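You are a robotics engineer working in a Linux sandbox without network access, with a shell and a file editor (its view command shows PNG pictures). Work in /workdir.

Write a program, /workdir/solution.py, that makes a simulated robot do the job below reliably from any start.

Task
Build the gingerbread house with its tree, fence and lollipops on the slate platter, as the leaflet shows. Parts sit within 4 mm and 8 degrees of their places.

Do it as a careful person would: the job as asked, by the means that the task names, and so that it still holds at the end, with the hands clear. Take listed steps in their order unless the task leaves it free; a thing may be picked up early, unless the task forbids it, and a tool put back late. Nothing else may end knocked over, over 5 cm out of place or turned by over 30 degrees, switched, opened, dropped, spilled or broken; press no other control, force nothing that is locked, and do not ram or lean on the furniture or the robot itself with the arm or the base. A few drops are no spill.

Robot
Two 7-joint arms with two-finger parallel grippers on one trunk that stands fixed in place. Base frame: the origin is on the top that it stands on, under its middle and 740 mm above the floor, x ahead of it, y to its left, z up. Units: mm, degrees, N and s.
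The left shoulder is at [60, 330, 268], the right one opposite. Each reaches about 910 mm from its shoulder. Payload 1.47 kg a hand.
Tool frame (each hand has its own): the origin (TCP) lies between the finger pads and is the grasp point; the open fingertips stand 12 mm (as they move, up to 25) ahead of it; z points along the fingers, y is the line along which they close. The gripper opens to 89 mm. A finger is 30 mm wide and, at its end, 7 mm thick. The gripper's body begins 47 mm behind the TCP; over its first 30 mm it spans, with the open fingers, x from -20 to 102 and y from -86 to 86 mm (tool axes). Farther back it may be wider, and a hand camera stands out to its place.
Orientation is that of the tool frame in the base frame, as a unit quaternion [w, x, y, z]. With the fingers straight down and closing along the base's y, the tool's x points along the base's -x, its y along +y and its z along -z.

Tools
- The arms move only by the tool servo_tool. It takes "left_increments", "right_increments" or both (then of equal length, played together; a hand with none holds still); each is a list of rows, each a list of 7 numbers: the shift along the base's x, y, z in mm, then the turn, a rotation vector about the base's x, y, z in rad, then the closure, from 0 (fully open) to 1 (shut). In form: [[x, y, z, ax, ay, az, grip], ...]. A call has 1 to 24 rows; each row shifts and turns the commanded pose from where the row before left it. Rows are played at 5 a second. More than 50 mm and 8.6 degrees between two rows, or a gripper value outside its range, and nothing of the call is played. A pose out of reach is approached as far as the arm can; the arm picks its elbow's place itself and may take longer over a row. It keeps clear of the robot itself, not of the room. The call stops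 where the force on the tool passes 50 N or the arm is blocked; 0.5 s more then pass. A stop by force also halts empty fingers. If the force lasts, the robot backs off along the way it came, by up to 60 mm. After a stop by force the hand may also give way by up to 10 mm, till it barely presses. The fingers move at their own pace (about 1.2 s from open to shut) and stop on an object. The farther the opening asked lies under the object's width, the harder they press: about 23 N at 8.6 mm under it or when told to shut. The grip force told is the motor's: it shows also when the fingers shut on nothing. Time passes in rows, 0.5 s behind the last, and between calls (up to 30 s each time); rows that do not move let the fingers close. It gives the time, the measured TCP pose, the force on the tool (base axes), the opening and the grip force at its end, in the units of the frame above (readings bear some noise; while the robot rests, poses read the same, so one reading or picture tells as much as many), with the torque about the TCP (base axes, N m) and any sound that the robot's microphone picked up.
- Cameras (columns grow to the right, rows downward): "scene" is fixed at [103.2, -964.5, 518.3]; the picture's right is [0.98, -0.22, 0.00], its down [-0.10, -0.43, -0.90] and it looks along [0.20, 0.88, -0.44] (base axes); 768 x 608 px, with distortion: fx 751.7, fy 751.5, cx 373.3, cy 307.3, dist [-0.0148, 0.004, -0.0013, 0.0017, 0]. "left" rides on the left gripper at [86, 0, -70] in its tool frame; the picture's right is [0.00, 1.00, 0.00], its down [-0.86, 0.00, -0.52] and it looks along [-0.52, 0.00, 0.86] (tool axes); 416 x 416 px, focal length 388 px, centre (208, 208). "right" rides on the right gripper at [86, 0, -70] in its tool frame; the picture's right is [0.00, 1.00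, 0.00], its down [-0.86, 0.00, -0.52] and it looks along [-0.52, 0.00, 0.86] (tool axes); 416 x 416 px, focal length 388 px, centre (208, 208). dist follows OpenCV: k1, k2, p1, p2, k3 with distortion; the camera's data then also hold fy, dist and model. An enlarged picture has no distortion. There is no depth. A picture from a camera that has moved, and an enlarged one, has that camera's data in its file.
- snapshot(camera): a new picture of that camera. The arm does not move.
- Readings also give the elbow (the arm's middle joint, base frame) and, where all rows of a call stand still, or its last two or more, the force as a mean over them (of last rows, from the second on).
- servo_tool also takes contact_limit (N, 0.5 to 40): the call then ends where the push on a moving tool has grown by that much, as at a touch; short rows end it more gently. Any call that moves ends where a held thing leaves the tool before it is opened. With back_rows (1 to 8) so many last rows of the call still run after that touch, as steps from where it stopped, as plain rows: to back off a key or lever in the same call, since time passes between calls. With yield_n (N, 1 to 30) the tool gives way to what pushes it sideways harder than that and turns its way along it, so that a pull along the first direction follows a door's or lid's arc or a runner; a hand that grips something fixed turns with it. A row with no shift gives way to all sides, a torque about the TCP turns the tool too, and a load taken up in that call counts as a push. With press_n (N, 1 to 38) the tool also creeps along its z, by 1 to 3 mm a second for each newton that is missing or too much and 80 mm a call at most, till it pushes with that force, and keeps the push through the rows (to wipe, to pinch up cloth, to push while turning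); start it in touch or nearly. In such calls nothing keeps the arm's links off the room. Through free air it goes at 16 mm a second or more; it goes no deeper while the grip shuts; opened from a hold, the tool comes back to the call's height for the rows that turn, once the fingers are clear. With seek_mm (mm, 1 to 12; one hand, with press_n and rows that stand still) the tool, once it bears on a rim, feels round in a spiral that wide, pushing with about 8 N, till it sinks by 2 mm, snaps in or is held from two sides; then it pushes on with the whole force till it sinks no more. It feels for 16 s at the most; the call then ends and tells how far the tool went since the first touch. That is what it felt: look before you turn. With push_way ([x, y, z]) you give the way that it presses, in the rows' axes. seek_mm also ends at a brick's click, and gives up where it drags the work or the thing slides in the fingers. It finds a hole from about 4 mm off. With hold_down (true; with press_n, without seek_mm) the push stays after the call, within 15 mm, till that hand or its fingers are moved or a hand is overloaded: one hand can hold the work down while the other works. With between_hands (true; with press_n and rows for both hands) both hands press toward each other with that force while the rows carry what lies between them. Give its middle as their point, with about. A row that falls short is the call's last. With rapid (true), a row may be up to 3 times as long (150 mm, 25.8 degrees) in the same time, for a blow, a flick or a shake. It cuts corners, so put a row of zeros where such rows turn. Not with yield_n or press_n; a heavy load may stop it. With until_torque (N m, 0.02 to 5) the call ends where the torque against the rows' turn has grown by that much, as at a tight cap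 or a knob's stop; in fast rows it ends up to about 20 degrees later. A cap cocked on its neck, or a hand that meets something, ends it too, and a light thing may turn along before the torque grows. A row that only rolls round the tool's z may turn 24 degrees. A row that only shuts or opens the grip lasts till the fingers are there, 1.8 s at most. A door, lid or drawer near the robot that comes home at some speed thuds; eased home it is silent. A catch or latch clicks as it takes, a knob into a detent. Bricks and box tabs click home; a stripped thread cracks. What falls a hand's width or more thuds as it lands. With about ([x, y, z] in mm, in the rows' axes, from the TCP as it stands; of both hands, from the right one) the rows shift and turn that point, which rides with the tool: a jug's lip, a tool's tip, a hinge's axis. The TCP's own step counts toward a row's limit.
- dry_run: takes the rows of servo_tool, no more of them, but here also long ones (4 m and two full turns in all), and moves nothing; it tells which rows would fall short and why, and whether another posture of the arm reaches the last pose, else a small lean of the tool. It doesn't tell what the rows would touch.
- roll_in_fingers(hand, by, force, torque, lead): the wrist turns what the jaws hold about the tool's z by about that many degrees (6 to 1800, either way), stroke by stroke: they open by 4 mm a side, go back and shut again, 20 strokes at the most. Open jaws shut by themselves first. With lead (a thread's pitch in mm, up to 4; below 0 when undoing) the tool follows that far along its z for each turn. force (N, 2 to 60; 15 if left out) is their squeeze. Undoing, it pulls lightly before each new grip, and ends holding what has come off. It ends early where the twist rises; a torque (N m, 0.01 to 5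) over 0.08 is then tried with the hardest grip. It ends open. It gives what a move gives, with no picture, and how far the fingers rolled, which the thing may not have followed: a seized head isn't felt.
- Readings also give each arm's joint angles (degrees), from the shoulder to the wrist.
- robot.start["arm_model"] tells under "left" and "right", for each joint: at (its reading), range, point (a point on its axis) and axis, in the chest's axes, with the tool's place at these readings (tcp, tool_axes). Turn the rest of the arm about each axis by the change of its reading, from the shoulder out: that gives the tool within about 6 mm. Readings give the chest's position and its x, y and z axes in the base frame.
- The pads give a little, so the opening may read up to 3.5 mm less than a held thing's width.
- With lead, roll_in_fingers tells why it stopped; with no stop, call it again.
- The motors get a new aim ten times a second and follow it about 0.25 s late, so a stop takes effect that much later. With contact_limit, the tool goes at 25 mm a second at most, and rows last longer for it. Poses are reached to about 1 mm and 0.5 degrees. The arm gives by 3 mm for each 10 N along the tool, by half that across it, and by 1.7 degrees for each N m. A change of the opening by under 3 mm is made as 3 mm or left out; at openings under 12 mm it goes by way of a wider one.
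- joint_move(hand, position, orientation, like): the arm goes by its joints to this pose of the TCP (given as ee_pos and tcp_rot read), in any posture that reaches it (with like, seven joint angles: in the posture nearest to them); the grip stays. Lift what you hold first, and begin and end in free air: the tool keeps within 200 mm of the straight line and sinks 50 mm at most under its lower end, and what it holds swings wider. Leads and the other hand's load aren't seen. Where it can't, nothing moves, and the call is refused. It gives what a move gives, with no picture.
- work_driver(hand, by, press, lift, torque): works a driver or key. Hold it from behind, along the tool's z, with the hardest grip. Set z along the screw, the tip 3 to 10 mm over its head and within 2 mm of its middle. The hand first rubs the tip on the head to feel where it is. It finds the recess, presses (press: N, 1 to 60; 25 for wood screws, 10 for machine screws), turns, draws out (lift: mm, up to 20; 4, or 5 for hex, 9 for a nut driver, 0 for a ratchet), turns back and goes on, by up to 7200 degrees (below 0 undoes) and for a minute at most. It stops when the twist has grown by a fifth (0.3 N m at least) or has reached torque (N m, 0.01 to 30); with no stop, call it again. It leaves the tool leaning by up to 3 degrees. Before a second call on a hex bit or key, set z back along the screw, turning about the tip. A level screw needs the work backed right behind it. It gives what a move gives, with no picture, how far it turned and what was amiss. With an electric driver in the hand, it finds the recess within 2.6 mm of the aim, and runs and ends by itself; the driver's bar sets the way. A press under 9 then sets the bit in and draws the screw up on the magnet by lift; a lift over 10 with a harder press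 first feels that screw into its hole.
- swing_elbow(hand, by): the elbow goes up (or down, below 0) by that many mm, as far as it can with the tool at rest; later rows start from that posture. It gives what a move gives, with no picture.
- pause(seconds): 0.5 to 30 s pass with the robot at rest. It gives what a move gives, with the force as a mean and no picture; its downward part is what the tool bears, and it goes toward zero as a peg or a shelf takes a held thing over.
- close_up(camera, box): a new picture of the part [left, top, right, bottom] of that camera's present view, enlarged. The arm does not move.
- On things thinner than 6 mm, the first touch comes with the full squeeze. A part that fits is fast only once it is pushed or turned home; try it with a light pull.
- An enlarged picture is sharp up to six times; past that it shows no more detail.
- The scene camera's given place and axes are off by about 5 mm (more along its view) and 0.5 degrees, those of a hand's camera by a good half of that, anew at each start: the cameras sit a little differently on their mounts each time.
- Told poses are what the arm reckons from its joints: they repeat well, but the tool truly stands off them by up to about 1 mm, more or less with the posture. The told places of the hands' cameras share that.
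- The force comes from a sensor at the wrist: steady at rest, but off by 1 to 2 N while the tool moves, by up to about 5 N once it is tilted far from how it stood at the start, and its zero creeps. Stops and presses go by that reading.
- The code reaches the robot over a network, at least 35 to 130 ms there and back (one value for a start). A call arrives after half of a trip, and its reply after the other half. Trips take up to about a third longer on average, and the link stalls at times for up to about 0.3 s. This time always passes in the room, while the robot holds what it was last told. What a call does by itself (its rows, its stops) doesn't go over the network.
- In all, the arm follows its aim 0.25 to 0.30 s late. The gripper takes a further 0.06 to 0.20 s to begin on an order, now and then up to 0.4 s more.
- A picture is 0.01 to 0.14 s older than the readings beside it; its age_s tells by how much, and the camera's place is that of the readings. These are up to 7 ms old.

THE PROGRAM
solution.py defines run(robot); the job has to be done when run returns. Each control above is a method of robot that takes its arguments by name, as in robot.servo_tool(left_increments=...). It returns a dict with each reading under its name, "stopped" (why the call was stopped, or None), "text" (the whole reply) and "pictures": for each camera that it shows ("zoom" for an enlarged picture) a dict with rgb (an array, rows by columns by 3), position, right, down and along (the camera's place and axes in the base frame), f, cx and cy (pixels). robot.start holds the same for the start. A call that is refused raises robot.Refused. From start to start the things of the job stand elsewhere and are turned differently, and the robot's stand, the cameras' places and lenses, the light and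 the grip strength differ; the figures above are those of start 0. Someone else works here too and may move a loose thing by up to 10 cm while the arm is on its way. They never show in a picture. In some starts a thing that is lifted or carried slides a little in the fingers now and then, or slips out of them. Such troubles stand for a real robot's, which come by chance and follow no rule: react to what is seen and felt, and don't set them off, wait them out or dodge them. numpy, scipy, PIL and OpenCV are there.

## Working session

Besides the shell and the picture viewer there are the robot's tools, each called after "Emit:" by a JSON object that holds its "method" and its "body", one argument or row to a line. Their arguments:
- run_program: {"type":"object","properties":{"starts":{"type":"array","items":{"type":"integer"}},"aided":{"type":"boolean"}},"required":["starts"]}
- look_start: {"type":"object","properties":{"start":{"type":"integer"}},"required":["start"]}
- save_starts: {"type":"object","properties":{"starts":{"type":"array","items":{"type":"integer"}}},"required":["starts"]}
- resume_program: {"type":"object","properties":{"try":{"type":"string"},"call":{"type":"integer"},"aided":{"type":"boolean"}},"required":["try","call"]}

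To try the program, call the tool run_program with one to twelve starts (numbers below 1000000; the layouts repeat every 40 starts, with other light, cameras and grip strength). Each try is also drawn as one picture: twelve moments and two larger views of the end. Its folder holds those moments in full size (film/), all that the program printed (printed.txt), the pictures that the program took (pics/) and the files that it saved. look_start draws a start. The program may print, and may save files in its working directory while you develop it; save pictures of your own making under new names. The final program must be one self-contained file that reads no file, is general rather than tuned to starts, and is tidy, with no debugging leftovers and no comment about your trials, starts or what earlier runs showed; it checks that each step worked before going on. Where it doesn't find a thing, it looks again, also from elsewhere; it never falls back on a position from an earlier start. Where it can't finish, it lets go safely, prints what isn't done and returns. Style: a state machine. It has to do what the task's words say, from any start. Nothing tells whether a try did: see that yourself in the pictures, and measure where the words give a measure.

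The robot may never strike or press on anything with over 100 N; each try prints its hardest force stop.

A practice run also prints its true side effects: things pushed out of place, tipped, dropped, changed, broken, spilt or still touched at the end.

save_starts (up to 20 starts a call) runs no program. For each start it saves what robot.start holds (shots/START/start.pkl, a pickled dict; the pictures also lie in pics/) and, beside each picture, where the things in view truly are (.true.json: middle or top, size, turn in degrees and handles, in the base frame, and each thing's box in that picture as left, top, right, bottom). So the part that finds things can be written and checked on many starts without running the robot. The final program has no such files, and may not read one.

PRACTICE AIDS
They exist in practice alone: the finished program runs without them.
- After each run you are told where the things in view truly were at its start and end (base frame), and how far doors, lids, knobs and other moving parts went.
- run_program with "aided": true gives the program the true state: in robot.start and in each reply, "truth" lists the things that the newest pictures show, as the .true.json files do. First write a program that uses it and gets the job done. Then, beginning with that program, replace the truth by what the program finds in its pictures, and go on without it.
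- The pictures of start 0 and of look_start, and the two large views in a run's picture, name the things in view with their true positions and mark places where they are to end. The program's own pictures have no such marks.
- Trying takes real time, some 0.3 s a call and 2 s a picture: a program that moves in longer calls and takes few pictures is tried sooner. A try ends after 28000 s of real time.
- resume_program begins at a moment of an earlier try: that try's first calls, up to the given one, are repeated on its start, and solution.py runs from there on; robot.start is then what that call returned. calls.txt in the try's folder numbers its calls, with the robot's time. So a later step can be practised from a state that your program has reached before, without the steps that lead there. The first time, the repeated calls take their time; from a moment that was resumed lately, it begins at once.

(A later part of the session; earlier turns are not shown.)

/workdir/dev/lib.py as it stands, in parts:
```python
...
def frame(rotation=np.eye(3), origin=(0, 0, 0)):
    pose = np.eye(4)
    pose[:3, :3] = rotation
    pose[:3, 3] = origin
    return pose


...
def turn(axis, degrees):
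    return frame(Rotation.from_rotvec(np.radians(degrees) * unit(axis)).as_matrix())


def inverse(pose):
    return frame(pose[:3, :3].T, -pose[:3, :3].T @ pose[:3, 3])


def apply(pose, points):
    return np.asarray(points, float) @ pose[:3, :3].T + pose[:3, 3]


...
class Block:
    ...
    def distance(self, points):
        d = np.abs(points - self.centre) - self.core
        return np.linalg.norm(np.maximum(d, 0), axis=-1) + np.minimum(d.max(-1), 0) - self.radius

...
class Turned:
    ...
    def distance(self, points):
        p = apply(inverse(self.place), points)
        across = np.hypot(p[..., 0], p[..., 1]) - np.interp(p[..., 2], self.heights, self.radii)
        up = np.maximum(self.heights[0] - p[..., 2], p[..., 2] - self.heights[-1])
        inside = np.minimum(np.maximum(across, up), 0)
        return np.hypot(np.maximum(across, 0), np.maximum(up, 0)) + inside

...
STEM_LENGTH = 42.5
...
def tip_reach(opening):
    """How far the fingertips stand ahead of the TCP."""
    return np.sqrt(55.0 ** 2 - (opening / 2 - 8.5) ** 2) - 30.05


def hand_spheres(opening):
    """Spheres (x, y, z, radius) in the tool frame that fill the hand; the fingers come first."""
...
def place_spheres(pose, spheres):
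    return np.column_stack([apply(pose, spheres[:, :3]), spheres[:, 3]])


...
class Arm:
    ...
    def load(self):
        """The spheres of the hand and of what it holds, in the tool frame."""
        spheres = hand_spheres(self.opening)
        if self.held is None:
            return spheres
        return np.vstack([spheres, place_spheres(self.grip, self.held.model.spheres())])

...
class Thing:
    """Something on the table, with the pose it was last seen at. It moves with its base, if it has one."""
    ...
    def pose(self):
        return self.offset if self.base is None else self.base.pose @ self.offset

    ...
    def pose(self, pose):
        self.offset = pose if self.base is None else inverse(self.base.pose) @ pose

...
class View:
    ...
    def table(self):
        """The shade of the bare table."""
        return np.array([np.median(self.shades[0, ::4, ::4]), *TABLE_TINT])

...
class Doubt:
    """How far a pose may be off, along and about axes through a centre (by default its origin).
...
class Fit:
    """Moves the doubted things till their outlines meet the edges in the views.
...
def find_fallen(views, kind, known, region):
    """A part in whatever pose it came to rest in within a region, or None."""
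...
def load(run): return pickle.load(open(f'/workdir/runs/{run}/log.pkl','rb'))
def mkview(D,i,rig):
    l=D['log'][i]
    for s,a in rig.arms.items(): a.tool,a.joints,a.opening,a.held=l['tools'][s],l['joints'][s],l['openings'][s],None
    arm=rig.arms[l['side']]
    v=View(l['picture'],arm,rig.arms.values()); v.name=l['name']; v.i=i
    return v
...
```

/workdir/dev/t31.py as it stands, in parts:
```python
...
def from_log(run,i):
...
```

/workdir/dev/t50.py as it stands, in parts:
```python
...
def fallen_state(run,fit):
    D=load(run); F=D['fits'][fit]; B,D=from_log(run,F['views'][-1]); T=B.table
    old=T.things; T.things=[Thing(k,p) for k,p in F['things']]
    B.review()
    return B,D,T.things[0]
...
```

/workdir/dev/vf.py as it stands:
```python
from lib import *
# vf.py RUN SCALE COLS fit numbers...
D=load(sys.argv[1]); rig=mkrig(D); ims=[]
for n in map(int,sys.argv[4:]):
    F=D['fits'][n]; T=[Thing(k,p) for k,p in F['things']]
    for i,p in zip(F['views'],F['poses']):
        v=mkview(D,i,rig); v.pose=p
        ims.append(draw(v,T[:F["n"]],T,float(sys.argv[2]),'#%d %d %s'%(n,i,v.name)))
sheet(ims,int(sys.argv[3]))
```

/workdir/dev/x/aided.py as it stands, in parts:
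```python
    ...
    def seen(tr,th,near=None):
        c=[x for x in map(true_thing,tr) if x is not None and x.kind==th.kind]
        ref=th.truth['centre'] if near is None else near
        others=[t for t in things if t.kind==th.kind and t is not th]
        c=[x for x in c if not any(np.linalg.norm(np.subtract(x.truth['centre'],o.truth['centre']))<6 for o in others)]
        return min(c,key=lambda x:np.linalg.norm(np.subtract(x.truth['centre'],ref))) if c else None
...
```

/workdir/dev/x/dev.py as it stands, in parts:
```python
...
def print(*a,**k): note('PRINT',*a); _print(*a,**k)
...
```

View /workdir/dev/m1.png

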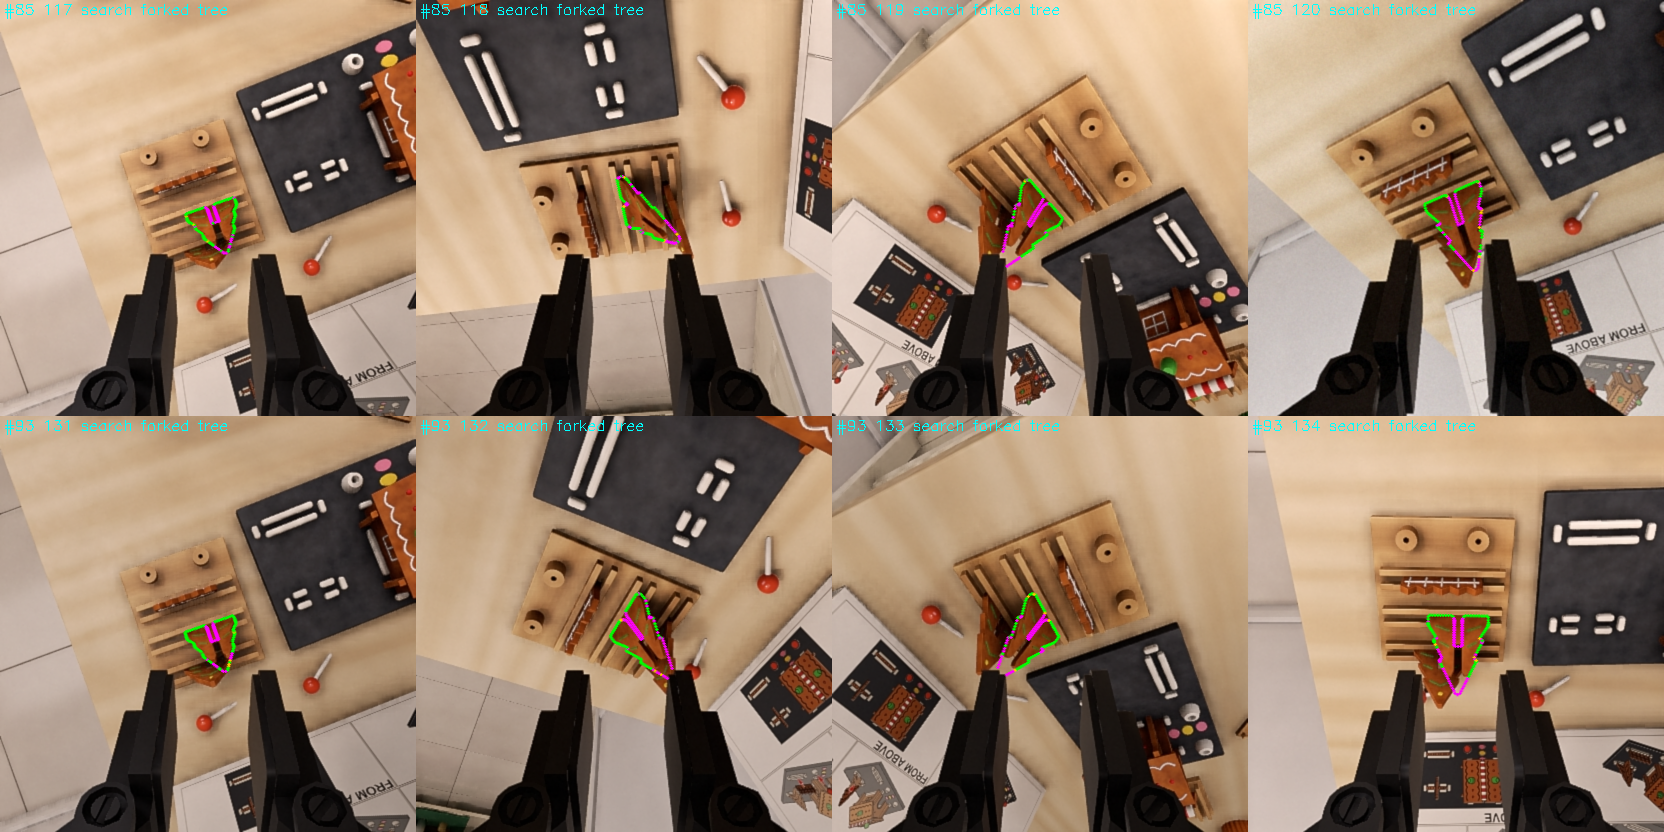

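```bash
cd /workdir/dev; cat t50.py; cat > t65.py <<'EOF'
from lib import *
from t31 import from_log
np.set_printoptions(precision=1,suppress=True,linewidth=200)
for run,i,c,side in (('048_start68',128,539,'right'),('048_start67',155,671,'left'),('047_start28',148,651,'right')):
    B,D=from_log(run,i); r=D['calls'][c][2]; w,x,y,z=r[side+'_tcp_rot']; tool=frame(Rotation.from_quat([x,y,z,w]).as_matrix(),r[side+'_ee_pos'])
    F=[f for f in D['fits'] if f['views']==[i]][0]; lol=Thing(*F['things'][0]); op=r[side+'_width']
    print(run,'ball in tool',apply(inverse(tool),lol.pose[:3,3]),'end',apply(inverse(tool),apply(lol.pose,-STEM_LENGTH*Z)),'tip',tip_reach(op),'op',op,[ (t['centre'],lol.middle) for t in D['log'][i]['truth'] if 'lolli' in t['name']])
    a=D['calls'][c][1]; print('  rows',len(a[side+'_increments']),np.array(a[side+'_increments'])[:,:3].sum(0)+D['calls'][c-1][2][side+'_ee_pos'],tool[:3,3])
    h=place_spheres(tool,hand_spheres(op))
    for t in [lol]+B.table.things:
        d=(t.distance(h[:,:3])-h[:,3]); 
        if d.min()<15: print('   ',t.kind,d.min().round(1),d.argmin())
    print('  ',r['text'][:600])
EOF
python3 t65.py
```

```text
from t31 import *
np.set_printoptions(precision=2,suppress=True,linewidth=200)
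def last_state(run,call):
    D=load(run); return max(i for i,l in enumerate(D['log']) if l['call']<=call)
def state_after(run,call):
    """Builder with the things as known just after the given call (next picture's list)."""
    D=load(run); i=min(i for i,l in enumerate(D['log']) if l['call']>call)
    return from_log(run,i)
def fallen_state(run,fit):
    D=load(run); F=D['fits'][fit]; B,D=from_log(run,F['views'][-1]); T=B.table
    old=T.things; T.things=[Thing(k,p) for k,p in F['things']]
    B.review()
    return B,D,T.things[0]
if __name__=='__main__':
  for run,fit in [('044_start21',114),('044_start21',119),('044_start21',149),('044_start14',16)]:
    B,D,part=fallen_state(run,fit); rig,T=B.rig,B.table; things=T.obstacles(); step=B.step
    print(run,fit,part.kind,part.middle,step.name)
    opts=edge_grasps(part); print(' edge grasps',len(opts))
    landings=[Landing(step.kind,B.goal(step)@l,step.height,T.platter) for l in likenesses(step.kind)]
    rest=[t for t in things if t is not part]
    for giver in rig.arms.values():
        taker=rig.other(giver)
        picks=[g for g in opts if plan_pick(rig,giver,part,g,things)]
        tk=face_grasps(part,depths=[20])
        fit_=[(t,g) for t in tk for g in picks if hands_gap(g,t)[0]>8 and hands_gap(g,t)[1]>46]
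        pl=[t for t in tk if any(plan_place(rig,taker,t,l,rest) for l in landings)]
        print('  giver',giver.side,'picks',len(picks),'taken',len(tk),'fitting',len(fit_),'placeable',len(pl),'both',len([1 for t,g in fit_ if t in pl]))
048_start68 ball in tool [ 7.1  0.  26.1] end [31.5 34.3 19.6] tip 24.570486083519985 op 29.9 [([160.0, -405.0, 6.0], array([ 161. , -404.8,    7.8])), ([298.0, -230.0, 38.0], array([ 161. , -404.8,    7.8]))]
  rows 22 [ 166.8 -391.7   30.9] [ 168.6 -393.5   36.5]
    lollipop 1.7 23
    lollipop 0.7 23
   time: 1020.3
left_ee_pos: [359.7, 380.0, 400.0]
left_tcp_rot: [0.0, 0.996, -0.088, 0.0]
left_contact_force: [-0.5, -0.6, 0.0]
left_ft_torque: [0.1, -0.09, 0.01]
left_width: 19.5
left_finger_force: 0.1
left_joint angles: [-7.7, -31.5, -1.2, 117.4, -0.6, 94.0, -18.8]
left_elbow: [-48.2, 317.1, 544.9]
right_ee_pos: [168.6, -393.5, 36.5]
right_tcp_rot: [-0.099, 0.893, -0.367, -0.24]
right_contact_force: [-0.9, 0.3, 0.5]
right_ft_torque: [-0.04, -0.13, -0.07]
right_width: 29.9
right_finger_force: 0.1
right_joint angles: [-35.8, -17.1, -0.8, 171.5, 4.6, 55.6, 4.5]
right_elbow: [31.1, -309.8, 563.9]

048_start67 ball in tool [ 0.1  0.2 25.8] end [-40.   12.2  33. ] tip 24.60507753173533 op 29.3 [([303.0, -78.0, 6.0], array([303.1, -76.9,   6.6])), ([342.0, -27.0, 38.0], array([303.1, -76.9,   6.6]))]
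  rows 22 [298.7 -61.2  28.4] [298.6 -61.4  35.3]
    lollipop 6.0 21
    platter 2.4 23
    roof 8.4 46
    candy stick 14.3 46
    roof 11.4 46
    lollipop 5.9 19
   time: 1285.2
left_ee_pos: [298.6, -61.4, 35.3]
left_tcp_rot: [-0.001, 0.713, 0.701, 0.0]
left_contact_force: [-0.8, -0.1, 0.1]
left_ft_torque: [-0.03, 0.07, 0.0]
left_width: 29.3
left_finger_force: 0.1
left_joint angles: [57.7, 17.1, 0.9, 131.2, -0.3, 31.7, 147.9]
left_elbow: [131.9, 214.0, 533.1]
right_ee_pos: [300.1, -519.6, 399.5]
right_tcp_rot: [0.0, 0.996, -0.088, 0.0]
right_contact_force: [-0.2, -0.5, -0.6]
right_ft_torque: [0.06, -0.02, -0.01]
right_width: 36.0
right_finger_force: 0.1
right_joint angles: [-38.0, -31.1, -0.2, 117.3, -0.1, 93.9, -28.1]
right_elbow: [-23.9, -263.9, 546.0]

047_start28 ball in tool [ 6.1  1.5 27.8] end [30.7 35.7 22.3] tip 24.61068056656448 op 29.2 [([160.0, -405.0, 6.0], array([ 160.5, -405.3,    7.2])), ([298.0, -229.0, 38.0], array([ 160.5, -405.3,    7.2]))]
  rows 23 [ 166.3 -392.4   30.5] [ 170.4 -394.2   37.2]
    lollipop 1.2 23
    lollipop 0.8 23
   time: 1218.4
left_ee_pos: [360.3, 381.0, 400.5]
left_tcp_rot: [0.0, 0.996, -0.089, 0.0]
left_contact_force: [-0.8, -0.1, -0.3]
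left_ft_torque: [0.01, -0.11, 0.0]
left_width: 29.6
left_finger_force: 0.0
left_joint angles: [-7.7, -31.4, -1.2, 117.3, -0.6, 94.0, -19.0]
left_elbow: [-46.9, 316.9, 544.9]
right_ee_pos: [170.4, -394.2, 37.2]
right_tcp_rot: [-0.097, 0.893, -0.371, -0.237]
right_contact_force: [-0.5, -0.4, 2.9]
right_ft_torque: [-0.03, -0.15, -0.04]
right_width: 29.2
right_finger_force: 0.0
right_joint angles: [-35.7, -17.5, -0.8, 171.5, 4.7, 55.4, 5.0]
right_elbow: [28.9, -308.1, 562.
```

```bash
cd /workdir/dev; cat > t66.py <<'EOF'
from t50 import *
D=load('048_start57'); B,D,part=fallen_state('048_start57',85); T=B.table; rig=B.rig
F=D['fits'][85]; views=[mkview(D,i,rig) for i in F['views']]
for v in views: v.pose=v.told@v.arm.correction
known=[t for t in T.things if t is not part]
old=Thing('pointed tree',[p for k,p,s in D['log'][116]['things'] if k=='pointed tree'][0])
for g in (0,11,-11):
    t=Thing('pointed tree',old.pose@turn(X,g)); f=Fit(views,{t:Doubt(1.5,3)},known); print('pointed lean',g,f.match[t],f.seen[t],t.middle)
    if g==0 or f.match[t]>bm: bm,bt=f.match[t],t
for kn,name in ((known,'without'),(known+[bt],'with')):
    for kind in ('forked tree','pointed tree'):
        t=Thing(kind,part.pose)
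        for reach in (6,3): f=Fit(views,{t:Doubt(4,6,centre=t.middle)},kn,reach)
        print(name,kind,f.match[t],f.seen[t],t.middle)
    p=find_fallen(views,'forked tree',kn,F['region']); print('  found',p and p.middle)
F=D['fits'][89]; python=0
EOF
python3 t66.py; python3 vf.py 048_start57 1.0 4 89
```

```text
pointed lean 0 0.3450134770889488 368 [ 440.22 -328.53   44.98]
pointed lean 11 0.7047872340425532 373 [ 442.55 -328.76   44.91]
pointed lean -11 0.18518518518518517 375 [ 430.74 -328.17   44.35]
without forked tree 0.7276595744680852 467 [ 413.67 -313.27   38.54]
without pointed tree 0.5270541082164328 496 [ 418.51 -313.33   44.97]
  found None
with forked tree 0.8384615384615385 387 [ 413.67 -313.26   38.5 ]
with pointed tree 0.5829493087557603 431 [ 418.51 -313.28   44.9 ]
  found [ 413.68 -313.25   38.47]
```

View /workdir/dev/m1.png

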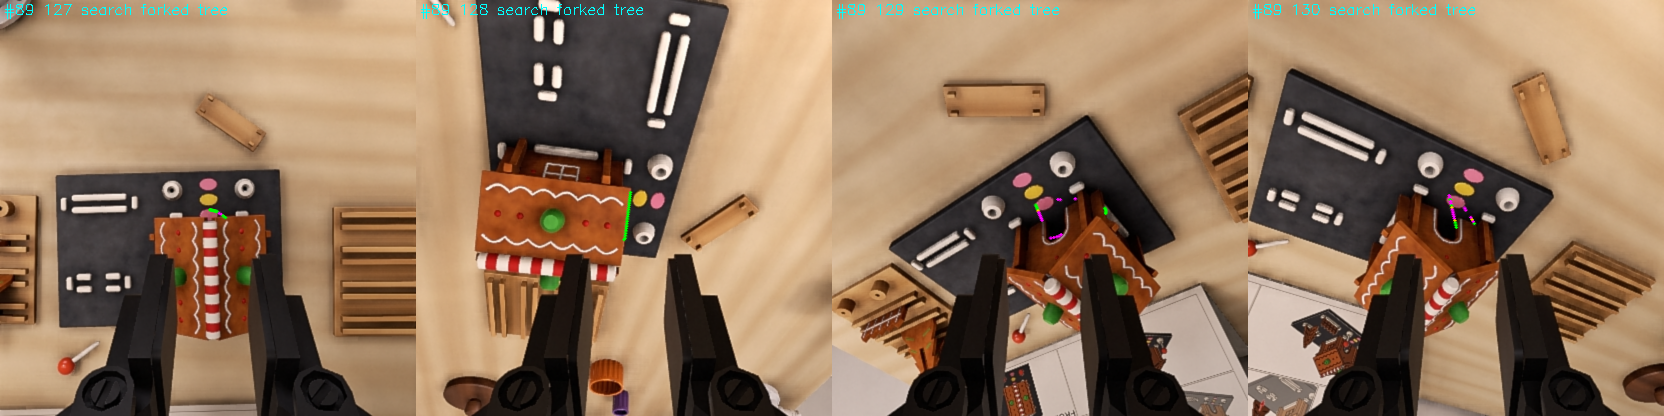

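```bash
cd /workdir/dev; wc -l src/*; cat src/10_stock.py; cat src/08_find.py
```

```text
   101 src/01_geom.py
   272 src/02_parts.py
   207 src/03_arm.py
   219 src/04_scene.py
   143 src/05_rig.py
    98 src/06_view.py
   245 src/07_fit.py
   256 src/08_find.py
   321 src/09_plan.py
   242 src/10_stock.py
   434 src/11_machine.py
  2538 total
# ----------------------------------------------------------------------------- keeping track

OVERVIEW = {"left": [(200, 110), (440, 90)], "right": [(200, -190), (440, -200), (440, -500), (210, -520)]}
NUDGED = Doubt((1.5, 1.5, 0.2), (0.1, 0.1, 0.5))


def spread_out(points, spacing):
    """The points, in their order, that lie no nearer than the spacing to an earlier kept one."""
    kept = []
    for point in points:
        if all(np.linalg.norm(point - other) > spacing for other in kept):
            kept.append(point)
    return kept


def colour_cast(views):
    """How much redder and yellower than it is a camera's views show the table between the arms."""
    points = np.insert(np.mgrid[100:300:10, -300:300:10].reshape(2, -1).T, 2, 0, axis=1)
    seen = [shades(view.colours(points[None])[0, view.frames(view.project(points))]) for view in views]
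    return np.array([0, *(np.median(np.hstack(seen)[1:], axis=1) - TABLE_TINT)])


def clutter(views, things):
    """A thing that stands wherever most views show neither the bare table, nor a known thing, nor the wide floor."""
    grid = np.mgrid[90:620:8, -640:340:8].T
    points = np.insert(grid.reshape(-1, 2), 2, 0, axis=1)
    votes = 100 * (np.min([thing.distance(points) for thing in things], axis=0) < 20)
    for view in views:
        (light, *tints), framed = shades_at(view, points)
        plain = (np.abs(np.transpose(tints) - TABLE_TINT).max(1) < 0.17) & (light > view.table[0] - 1.5)
        votes += framed * ~hidden(view.pose[:3, 3], points, things + view.fingers, view.robot) * (2 * plain - 1)
    marked = cv2.erode((votes <= 0).reshape(grid.shape[:2]).astype(np.uint8), np.ones((2, 2)))
    _, patches = cv2.connectedComponents(marked)
    marked[np.bincount(patches.ravel())[patches] > 500] = 0
    return Thing("clutter", np.eye(4), model=Model(Clutter(Footprint(marked, grid[0, 0], 8))))


class Table:
    """What is known to be on the table, and the looking that tells it."""

    def __init__(self, rig):
        self.rig = rig
        self.things = [Thing("trunk", np.eye(4))]
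        self.things += [Thing("arm foot", shift(*arm.shoulder[:2])) for arm in rig.arms.values()]
        # Till the leaflet has been seen, the arms keep out of the far side's lower part.
        self.unseen = [Thing("leaflet", shift(420, y) @ turn(Y, LEAFLET_LEAN)) for y in (-100, -400)]
        self.clutter = []
        self.sides = itertools.cycle([(-65, 65, 0), (-100, 35, -30), (100, -35, 30)])

    def of(self, kind):
        return [thing for thing in self.things if thing.kind == kind]

    @property
    def platter(self):
        return self.of("platter")[0]

    def parts(self):
        """The known parts of the kit that no hand holds."""
        return [thing for thing in self.obstacles() if thing.kind in KIT]

    def obstacles(self):
        held = [arm.held for arm in self.rig.arms.values()]
        return [thing for thing in self.things if thing not in held] + self.unseen + self.clutter

    def missing(self):
        return KIT - collections.Counter(thing.kind for thing in self.things)

    def picture(self, arm, target=None, radius=None):
        """A view from where the arm stands; with a target, enlarged to a radius round it."""
        self.rig.rest()
        if radius is None:
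            reply = self.rig.robot.snapshot(camera=arm.side)
        else:
            p = apply(inverse(arm.tool @ CAMERA_MOUNT), target)
            half = int(np.clip(FOCAL_LENGTH * radius / max(p[2], 1), 35, PICTURE_SIZE / 2))
            column, row = np.clip(PICTURE_SIZE / 2 + FOCAL_LENGTH * p[:2] / max(p[2], 1), half, PICTURE_SIZE - half)
            box = [int(column) - half, int(row) - half, int(column) + half, int(row) + half]
            reply = self.rig.robot.close_up(camera=arm.side, box=box)
        return View(next(iter(reply["pictures"].values())), arm, self.rig.arms.values())

    def visit(self, arms, points, options, sweep=(0, 0, 0)):
        """Takes one of the arms to the best viewpoint among (cost, tool pose) options. Tells which, or None.

        Room is left for the other arm to move by sweep.
        """
        things = self.obstacles()
        for _ in range(2):
            plans = {}
            for arm in arms:
                other, others = self.rig.other(arm), self.rig.other_volume(arm)
                others = np.vstack([others, others + (*sweep, 0)]) if any(sweep) else others
                plans[arm] = plan_view(arm, points, options, things, others, other.volume(hand_spheres(other.opening)))
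            arm = min(arms, key=lambda a: plans[a][0])
            if plans[arm][1] is None:
                break
            try:
                self.rig.travel(arm, plans[arm][1], things)
                return arm
            except NoWay:
                continue
        return None

    def look(self, target, distance, azimuth, elevation, arms=None):
        """A list of one view of a target, from about the given direction; empty where there is no way."""
        arms = arms or [arm for arm in self.rig.arms.values() if arm.held is None]
        options = [(abs(a) / 50 + abs(e) / 30, aiming(target, distance, azimuth + a, min(elevation + e, 90)))
                   for a in range(-80, 81, 20) for e in (-12, 0, 12, 24)]
        arm = self.visit(arms, target[None] + 30 * Z, options)
        return [self.picture(arm)] if arm else []

    def look_round(self, spot, distance):
        """Views of a spot from above and from three sides; other sides each time."""
        views, azimuths = self.look(spot, distance + 60, 0, 90), next(self.sides)
        for azimuth in azimuths:
            views += self.look(spot, distance, azimuth, 50)
        return views

    def overview(self, attempt):
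        """Views of the whole table from above; each further attempt takes them from elsewhere."""
        views, offset = [], 50 * min(attempt, 1) * heading(140 * attempt)[:2]
        for side, spots in OVERVIEW.items():
            arm = self.rig.arms[side]
            self.rig.park(self.rig.other(arm), self.obstacles())
            for x, y in np.add(spots, offset):
                options = [(abs(a) / 20 + lean / 10, aiming((x, y, 0), 490, a, 90 - lean))
                           for a in (0, -20, 20) for lean in ((0, 5) if x < 300 else (5, 10))]
                if self.visit([arm], np.array([[x, y, 200.0]]), options):
                    views.append(self.picture(arm))
            self.rig.park(arm, self.obstacles())
            own = [view for view in views if view.arm is arm]
            if own and not arm.calibrated:
                arm.cast = colour_cast(own)
        return views

    def seek(self, views, patterns, region=TABLE):
        """Adds the things of the best fitting pattern to the known ones, and tells them."""
        found = find(views, patterns, self.things, region) or []
        self.things += found
        return found

    def calibrate(self, views):
        """Learns how the cameras sit on their mounts, from views of the platter from both sides."""
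        centre = self.platter.middle
        for arm in self.rig.arms.values():
            views += self.look(centre, 290, -70, 65, [arm]) + self.look(centre, 290, 70, 65, [arm])
            self.rig.park(arm, self.obstacles())
        for reach in (16.0, 10.0, 8.0):
            Fit(views, {self.platter: RESTING}, self.things, reach, calibrate=True)

    def seek_rack(self, views, kind):
        """Finds a rack with its biscuits, and makes sure of them from two more sides. Tells whether it did."""
        pattern = rack_pattern(kind, list(zip(PACKING[kind], CHANNELS)))
        found = self.seek(views, [pattern])
        if found:
            centre = found[0].pose[:3, 3] + 30 * Z
            views += self.look(centre, 330, -35, 55) + self.look(centre, 330, 35, 55)
            self.things = [thing for thing in self.things if thing not in found]
            if not self.seek(views, [pattern], (centre[:2] - 25, centre[:2] + 25)):
                self.things += found
        return bool(found)

    def seek_lying(self, views):
        """Seeks the missing parts where they may lie level: on the table, the candy stick also on its rest."""
        for kind in list(self.missing().elements()):
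            supports = (6, 0) if kind == "candy stick" else (0,)
            found = self.seek(views, [lying_pattern(kind, support) for support in supports])
            if found and kind == "candy stick" and found[0].pose[2, 3] > 9 and not self.of("stick rest"):
                pose = found[0].pose
                self.things.append(Thing("stick rest", shift(*pose[:2, 3]) @ turn(Z, bearing(pose[:3, 2]))))

    def inland(self, point):
        """How far a point lies within the ring of things that stand on the table: beyond it, the floor may begin."""
        corners = np.vstack([apply(thing.pose, list(itertools.product(*zip(thing.model.low, thing.model.high))))
                             for thing in self.things if thing.kind not in KIT])
        ring = cv2.convexHull(corners[corners[:, 2] < 5, :2].astype(np.float32))
        return cv2.pointPolygonTest(ring, (float(point[0]), float(point[1])), True)

    def free_spots(self, near):
        """A few bare spots near a point with much room round them."""
        spots = np.array([(*spot, 15) for spot in itertools.product(range(150, 560, 15), range(-580, 200, 15))
                          if self.inland(spot) > 40])
        room = np.min([thing.distance(spots) for thing in self.obstacles()], axis=0)
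        merit = np.minimum(room, 110) - 0.1 * np.linalg.norm(spots - near, axis=1)
        return spread_out([spots[i, :2] for i in np.argsort(-merit) if room[i] > 45], 70)[:5]

    def refit(self, views, part, others={}):
        """Fits a part that is thought to be at rest where it was. Tells the Fit; a poor one changes nothing."""
        before = {thing: thing.pose for thing in (*others, part)}
        doubt, guesses = Doubt(1.5, 3), []
        if part.kind == "lollipop" and part.base is self.platter:
            hole = part.pose @ shift(z=MOUND_HEIGHT / 2 - STEM_LENGTH)
            doubt = Doubt(0.4, 8, centre=hole[:3, 3], colours=["candy"])
            guesses = [hole @ turn(heading(a), 9) @ inverse(hole) @ part.pose for a in (0, 120, 240)]
        fit = best_fit(views, {**others, part: doubt}, self.things, part, guesses)
        if fit.match[part] < GOOD_MATCH or fit.seen[part] < 40:
            for thing, pose in before.items():
                thing.pose = pose
        return fit

    def refit_base(self, views, base):
        """Checks the platter or a rack against the views, and finds it anew if it has been moved."""
        before, riders = base.pose, [(thing.kind, thing.offset) for thing in self.things if thing.base is base]
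        fit = Fit(views, {base: NUDGED}, self.things)
        if fit.match[base] < GOOD_MATCH or (riders and base is not self.platter):
            base.pose = before
        if fit.seen[base] > 150 and fit.match[base] < 0.35:
            rest = [thing for thing in self.things if base not in (thing, thing.base)]
            found = find(views, [platter_pattern() if base is self.platter else rack_pattern(base.kind, riders)], rest)
            base.pose = found[0].pose if found else before

    def refit_part(self, views, part):
        """Checks a part against the views: it is forgotten if it is gone, and serves no step if it has shifted."""
        before = part.pose
        fit = self.refit(views, part)
        if fit.seen[part] > 60 and fit.match[part] < 0.35:
            self.things.remove(part)
        elif part.step and in_place(part, self.platter.pose @ part.step.pose):
            part.pose = before
        else:
            part.step = None

    def take_stock(self, spot, distance=350):
        """Looks round a spot, checks the known things there and seeks the missing parts there."""
        views = self.look_round(np.append(spot[:2], 30), distance)
        for base in [self.platter, *(rack for kind in PACKING for rack in self.of(kind))]:
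            self.refit_base(views, base)
        for part in sorted(self.parts(), key=lambda part: -part.middle[2]):
            if not (part.step and covered(part, self.things)):
                self.refit_part(views, part)
        for kind in list(self.missing().elements()):
            self.things += filter(None, [find_fallen(views, kind, self.things, (spot[:2] - 160, spot[:2] + 160))])

    def hunt(self, attempt):
        """Seeks the missing parts all over the table, with a closer look wherever their colour shows."""
        views = self.overview(attempt)
        self.seek_lying(views)
        for kind in self.missing():
            seeds = Stains(views, kind, self.things).seeds(TABLE, 20)
            nearest = np.argsort(np.linalg.norm(seeds - self.platter.middle, axis=1))
            for spot in spread_out(seeds[nearest], 120)[:5]:
                if kind in self.missing():
                    self.take_stock(spot)
# ----------------------------------------------------------------------------- finding things

TABLE = ((-20, -720), (680, 420))
FLAT = turn(X, 90)
LEAFLET_LEAN = 36.0


class Pattern:
    """A thing in one stance, with what rides on it, to be sought at any spot and heading.

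    members: (kind, pose) pairs, the thing first; mark: a point of it that shows the colour;
    width: how coarsely its outline is probed; circle: after how many degrees it repeats.
    """

    def __init__(self, members, colour, mark, width=3.0, circle=360, doubt=RESTING):
        self.members, self.colour, self.width, self.doubt = members, colour, width, doubt
        self.mark = np.array(mark, float)
        probes = {}
        for kind, pose in members:
            for shade, edges in MODELS[kind].edges.items():
                points, normals = outline(edges, pose, 1e5 * (pose[:3, 1] if shade == "biscuit" else Z))
                depth = 2.2 if shade == "white" else width
                pairs = np.stack([points - depth * normals, points + width * normals], axis=1)
                probes[shade] = [*probes.get(shade, []), *(pairs - self.mark * (X + Y))]
        self.probes = {shade: np.array(pairs)[np.linspace(0, len(pairs) - 1, 60).astype(int)]
                       for shade, pairs in probes.items() if shade != "icing"}
        radius = max(np.linalg.norm(pairs[..., :2], axis=-1).max() for pairs in self.probes.values())
        self.headings = np.linspace(0, circle, int(np.radians(circle) * radius / (1.6 * width)), endpoint=False)

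    def pose(self, spot, degrees):
        return shift(*spot) @ turn(Z, degrees) @ shift(*-self.mark[:2]) @ self.members[0][1]

    def settle(self, views, pose, known):
        """The match and the members, fitted from a first guess at the thing's pose."""
        things = [Thing(self.members[0][0], pose)]
        things += [Thing(kind, pose @ place, things[0]) for kind, place in self.members[1:]]
        views = [view for view in views if view.frames(view.project(pose[:3, 3]), -120)]
        play = ARM_PLAY if all(view.arm.calibrated for view in views) else MOUNT_PLAY
        match = Fit(views, {things[0]: self.doubt}, known + things, 1.7 * self.width, play).match[things[0]]
        if len(things) > 1:
            fit = Fit(views, dict.fromkeys(things[1:], Doubt((1, 1, 0.2), 0.3)), known + things, 2.0, play)
            match = (match + np.mean(list(fit.match.values()))) / 2
        return match, things


def shades_at(view, points):
    """The shades that a view shows at points, and which of the points it frames."""
    pixels = view.project(points)
    column, row = np.moveaxis(np.clip(pixels + 0.5, 0, PICTURE_SIZE - 1).astype(int), -1, 0)
    return view.shades[:, row, column], view.frames(pixels)


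def marked_spots(views, pattern, region, known):
    """The spots of a grid that show the pattern's colour where no known thing accounts for it."""
    grid = np.mgrid[tuple(slice(low, high, pattern.width) for low, high in zip(*region))].reshape(2, -1).T
    points = np.column_stack([grid, np.full(len(grid), pattern.mark[2])])
    votes, chances = np.zeros((2, len(grid)))
    for view in views:
        shade, framed = shades_at(view, points)
        shown = framed & (boundary(pattern.colour, shade, view.table) > 0.3)
        marks, eye = np.flatnonzero(shown), view.pose[:3, 3]
        alike = [thing for thing in known if pattern.colour in thing.model.edges or thing.kind == "leaflet"]
        taken = strikes(np.tile(eye, (len(marks), 1)), unit(points[marks] - eye), np.full(len(marks), 2e3), alike)
        votes[marks[~taken]] += 1
        chances += framed
    return grid[(votes > 0) & (votes >= chances / 3)]


def guesses(views, pattern, region, known, count):
    """The likeliest distinct (score, pose) guesses for a pattern."""
    spots = marked_spots(views, pattern, region, known)
    spot, turning = np.divmod(np.arange(len(spots) * len(pattern.headings)), len(pattern.headings))
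    turns = spin(Z, np.radians(pattern.headings))
    for stride, kept in ((12, 20000), (5, 2500), (1, 2500)):
        scores = np.zeros(len(spot))
        for colour, pairs in pattern.probes.items():
            turned = np.einsum("hij,pkj->hpki", turns, pairs[::stride]).astype(np.float32)
            total, framed = np.zeros((2, len(spot)))
            for view in views:
                rows = np.flatnonzero(view.frames(view.project(np.insert(spots, 2, 0, axis=1)), -60)[spot])
                for part in np.array_split(rows, len(rows) // 20000 + 1):
                    shade, seen = shades_at(view, turned[turning[part]] + np.insert(spots[spot[part]], 2, 0, axis=1)[:, None, None])
                    inner, outer, seen = shade[..., 0], shade[..., 1], seen.all(-1)
                    total[part] += (seen * (boundary(colour, inner, outer) + boundary(colour, inner, view.table))).mean(1)
                    framed[part] += seen.mean(1)
            scores += total / (2 * framed + 0.5) / len(pattern.probes)
        best = np.argsort(-scores)[:kept]
        spot, turning, scores = spot[best], turning[best], scores[best]
    found = []
    while len(spot) and len(found) < count:
        found.append((scores[0], pattern.pose(spots[spot[0]], pattern.headings[turning[0]])))
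        apart = np.linalg.norm(spots[spot] - spots[spot[0]], axis=1) > 4 * pattern.width
        apart |= np.cos(np.radians(pattern.headings[turning] - pattern.headings[turning[0]])) < 0.95
        spot, turning, scores = spot[apart], turning[apart], scores[apart]
    return found


def find(views, patterns, known, region=TABLE, tries=4):
    """The things of the pattern that fits the views best, or None."""
    options = [(score, pattern, pose) for pattern in patterns
               for score, pose in guesses(views, pattern, region, known, tries)]
    options.sort(key=lambda option: -option[0])
    fitted = [pattern.settle(views, pose, known) for _, pattern, pose in options[:tries]]
    return max([(GOOD_MATCH, None), *fitted], key=lambda result: result[0])[1]


def platter_pattern():
    return Pattern([("platter", np.eye(4))], "slate", (0, -35, SLATE_TOP), 8.0)


def leaflet_pattern():
    """The leaflet, facing the robot to within 40 degrees."""
    return Pattern([("leaflet", turn(Z, -40) @ turn(Y, LEAFLET_LEAN))], "paper", (5, -4, 10), 8.0, circle=80)


def rack_pattern(kind, riders):
    return Pattern([(kind, np.eye(4)), *riders], "wood", (0, 0, RACK_FLOOR), 4.0)


def lying(kind):
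    """The pose of a part that lies on the table."""
    if kind == "candy stick":
        return shift(z=6) @ turn(Y, 90)
    if kind == "lollipop":
        return shift(z=BALL_RADIUS) @ turn(Y, 80)
    return shift(z=Biscuit.HALF_THICKNESS) @ FLAT


def lying_pattern(kind, support=0.0):
    """A part as it lies on a level support of this height."""
    members = [(kind, shift(z=support) @ lying(kind))]
    if kind == "roof":
        return Pattern(members, "gumdrop", (0, 0, support + 14), circle=180)
    if kind == "candy stick":
        return Pattern(members, "candy", (8, 0, support + 10), 2.5)
    if kind == "lollipop":
        return Pattern(members, "candy", (0, 0, support + BALL_RADIUS), 2.5, doubt=Doubt((8, 8, 0.5), (4, 4, 10)))
    return Pattern(members, "biscuit", (15, -12, support + 6))



# ----------------------------------------------------------------------------- finding fallen parts


class Stains:
    """Where the views show a part's colour that no known thing accounts for."""

    CELL = 4

    def __init__(self, views, kind, known):
        self.views, self.maps = views, []
        self.colour = "biscuit" if "biscuit" in MODELS[kind].edges else "candy"
        screens = [thing for thing in known if thing.kind in KIT or thing.kind == "trunk"]
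        leaflets = [thing for thing in known if thing.kind == "leaflet"]
        cells = PICTURE_SIZE // self.CELL
        pixels = (np.mgrid[:cells, :cells].T.reshape(-1, 2) + 0.5) * self.CELL - 0.5
        icing = cv2.getStructuringElement(cv2.MORPH_ELLIPSE, (11, 11) if self.colour == "biscuit" else (3, 3))
        for view in views:
            eye, rays = view.pose[:3, 3], apply(view.pose, 800 * np.insert((pixels - view.centre) / view.f, 2, 1, axis=1))
            taken, printed = (cv2.resize(cv2.dilate(mask.reshape(cells, cells).astype(np.uint8), np.ones((3, 3))),
                                         (PICTURE_SIZE, PICTURE_SIZE), interpolation=cv2.INTER_NEAREST)
                              for mask in (hidden(eye, rays, screens + view.fingers, view.robot),
                                           hidden(eye, rays, leaflets, view.robot)))
            stained = boundary(self.colour, view.shades, view.table).astype(np.float32)
            stained = cv2.morphologyEx(cv2.medianBlur(stained, 3), cv2.MORPH_CLOSE, icing)
            self.maps.append(cv2.GaussianBlur(np.where(taken, 0.3 * stained - 0.3, (2 - 0.6 * printed) * stained - 1), (0, 0), 1.0))

    def votes(self, points, normals=None):
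        """For each point, the mean over the views that frame it: from 1, stained, to -1, surely not.

        Given the normals of rows of points in a plane, a view counts less the more edge-on it sees them.
        """
        total, count = np.zeros((2, *points.shape[:-1]), np.float32)
        for view, stains in zip(self.views, self.maps):
            pixels = view.project(points)
            column, row = np.moveaxis(np.clip(pixels + 0.5, 0, PICTURE_SIZE - 1).astype(int), -1, 0)
            framed = view.frames(pixels)
            facing = 1 if normals is None else 0.2 + np.abs(dot(normals, unit(points[:, 0] - view.pose[:3, 3])))[:, None]
            total += facing * framed * stains[row, column]
            count += framed
        return total / (count + 0.3)

    def seeds(self, region, height):
        """The points of a region, up to a height, where the part may be."""
        grid = np.mgrid[(*(slice(low, high, 5.0) for low, high in zip(*region)), slice(4, height, 5.0))]
        points = grid.reshape(3, -1).T
        return points[self.votes(points) > 0.3]


def breed_poses(stains, model, seeds, count):
    """Distinct poses, evolved from random ones at the seeds, in which a model best fills the stains."""
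    random = np.random.default_rng(0)
    body = model.filling(stains.colour, 48)
    middle = body.mean(0)

    def merit(turns, centres):
        points = (body - middle) @ turns.transpose(0, 2, 1) + centres[:, None]
        votes = stains.votes(points, turns[:, :, 1] if stains.colour == "biscuit" else None)
        return votes.mean(1) + 0.1 * np.minimum(points[..., 2].min(1), 0)

    size = 16000
    tilts = Rotation.from_rotvec(random.normal(size=(size, 3)) * random.choice([0.1, 0.4, 1.5], (size, 1)))
    turns = spin(Z, random.uniform(0, 2 * np.pi, size)) @ tilts.as_matrix() @ spin(X, random.choice([-1, 0, 1], size) * np.pi / 2)
    centres = random.choice(seeds, size) - dot(turns, random.choice(body - middle, size)[:, None]) / 2
    merits = merit(turns, centres)
    for scale, kept in zip(np.geomspace(1, 0.12, 18), np.geomspace(400, 60, 18).astype(int)):
        best = np.argsort(-merits)[:kept]
        steps = scale * random.normal(size=(2, 10, kept, 3)) * np.minimum(np.arange(10), 1)[:, None, None]
        turns = Rotation.from_rotvec(0.2 * steps[0].reshape(-1, 3)).as_matrix() @ np.tile(turns[best], (10, 1, 1))
        centres = (centres[best] + 5 * steps[1]).reshape(-1, 3)
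        merits = merit(turns, centres)
        winners = merits.reshape(10, kept).argmax(0) * kept + np.arange(kept)
        turns, centres, merits = turns[winners], centres[winners], merits[winners]
    poses = []
    for i in np.argsort(-merits):
        pose = frame(turns[i], centres[i] - turns[i] @ middle)
        cloud = apply(pose, body)
        if len(poses) < count and all(model.distance(apply(inverse(other), cloud)).max() > 4 for other in poses):
            poses.append(pose)
    return poses


def lay_flat(views, part, known):
    """Where a part seems to lie on the bare table, fits it as lying exactly so."""
    if "biscuit" not in part.model.edges:
        part.pose = z_along(part.pose[:3, 2], part.pose[:3, 3])
    elif part.pose[2, 1] < 0 and part.kind != "roof":
        part.pose = part.pose @ turn(Z, 180)
    flat = lying(part.kind)
    flat = shift(*part.pose[:2, 3]) @ turn(Z, bearing(part.pose[:3, 2]) - bearing(flat[:3, 2])) @ flat
    distance, angle = gap(flat, part.pose)
    if distance < 3.5 and angle < 4.5:
        part.pose = flat
        Fit(views, {part: RESTING}, known, 3.0)


def find_fallen(views, kind, known, region):
    """A part in whatever pose it came to rest in within a region, or None."""
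    stains = Stains(views, kind, known)
    seeds = stains.seeds(region, 130)
    if not len(seeds):
        return None
    best, most = None, GOOD_MATCH
    flips = look_alikes(kind)
    for pose in (pose @ flip for pose in breed_poses(stains, MODELS[kind], seeds, 10 // len(flips)) for flip in flips):
        part = Thing(kind, pose)
        if kind == "lollipop":
            ways = unit(np.random.default_rng(0).normal(size=(3000, 3)))
            aim_stem(views, part, ways[pose[2, 3] + STEM_LENGTH * ways[:, 2] > -4], known)
        for reach in (6.0, 3.0):
            fit = Fit(views, {part: Doubt(4, 6, centre=part.middle)}, known, reach)
        if fit.match[part] > most and fit.seen[part] > 60 and lowest(place_spheres(part.pose, part.model.spheres())) > -3:
            best, most = part, fit.match[part]
    if best is not None:
        lay_flat(views, best, known)
    return best
```

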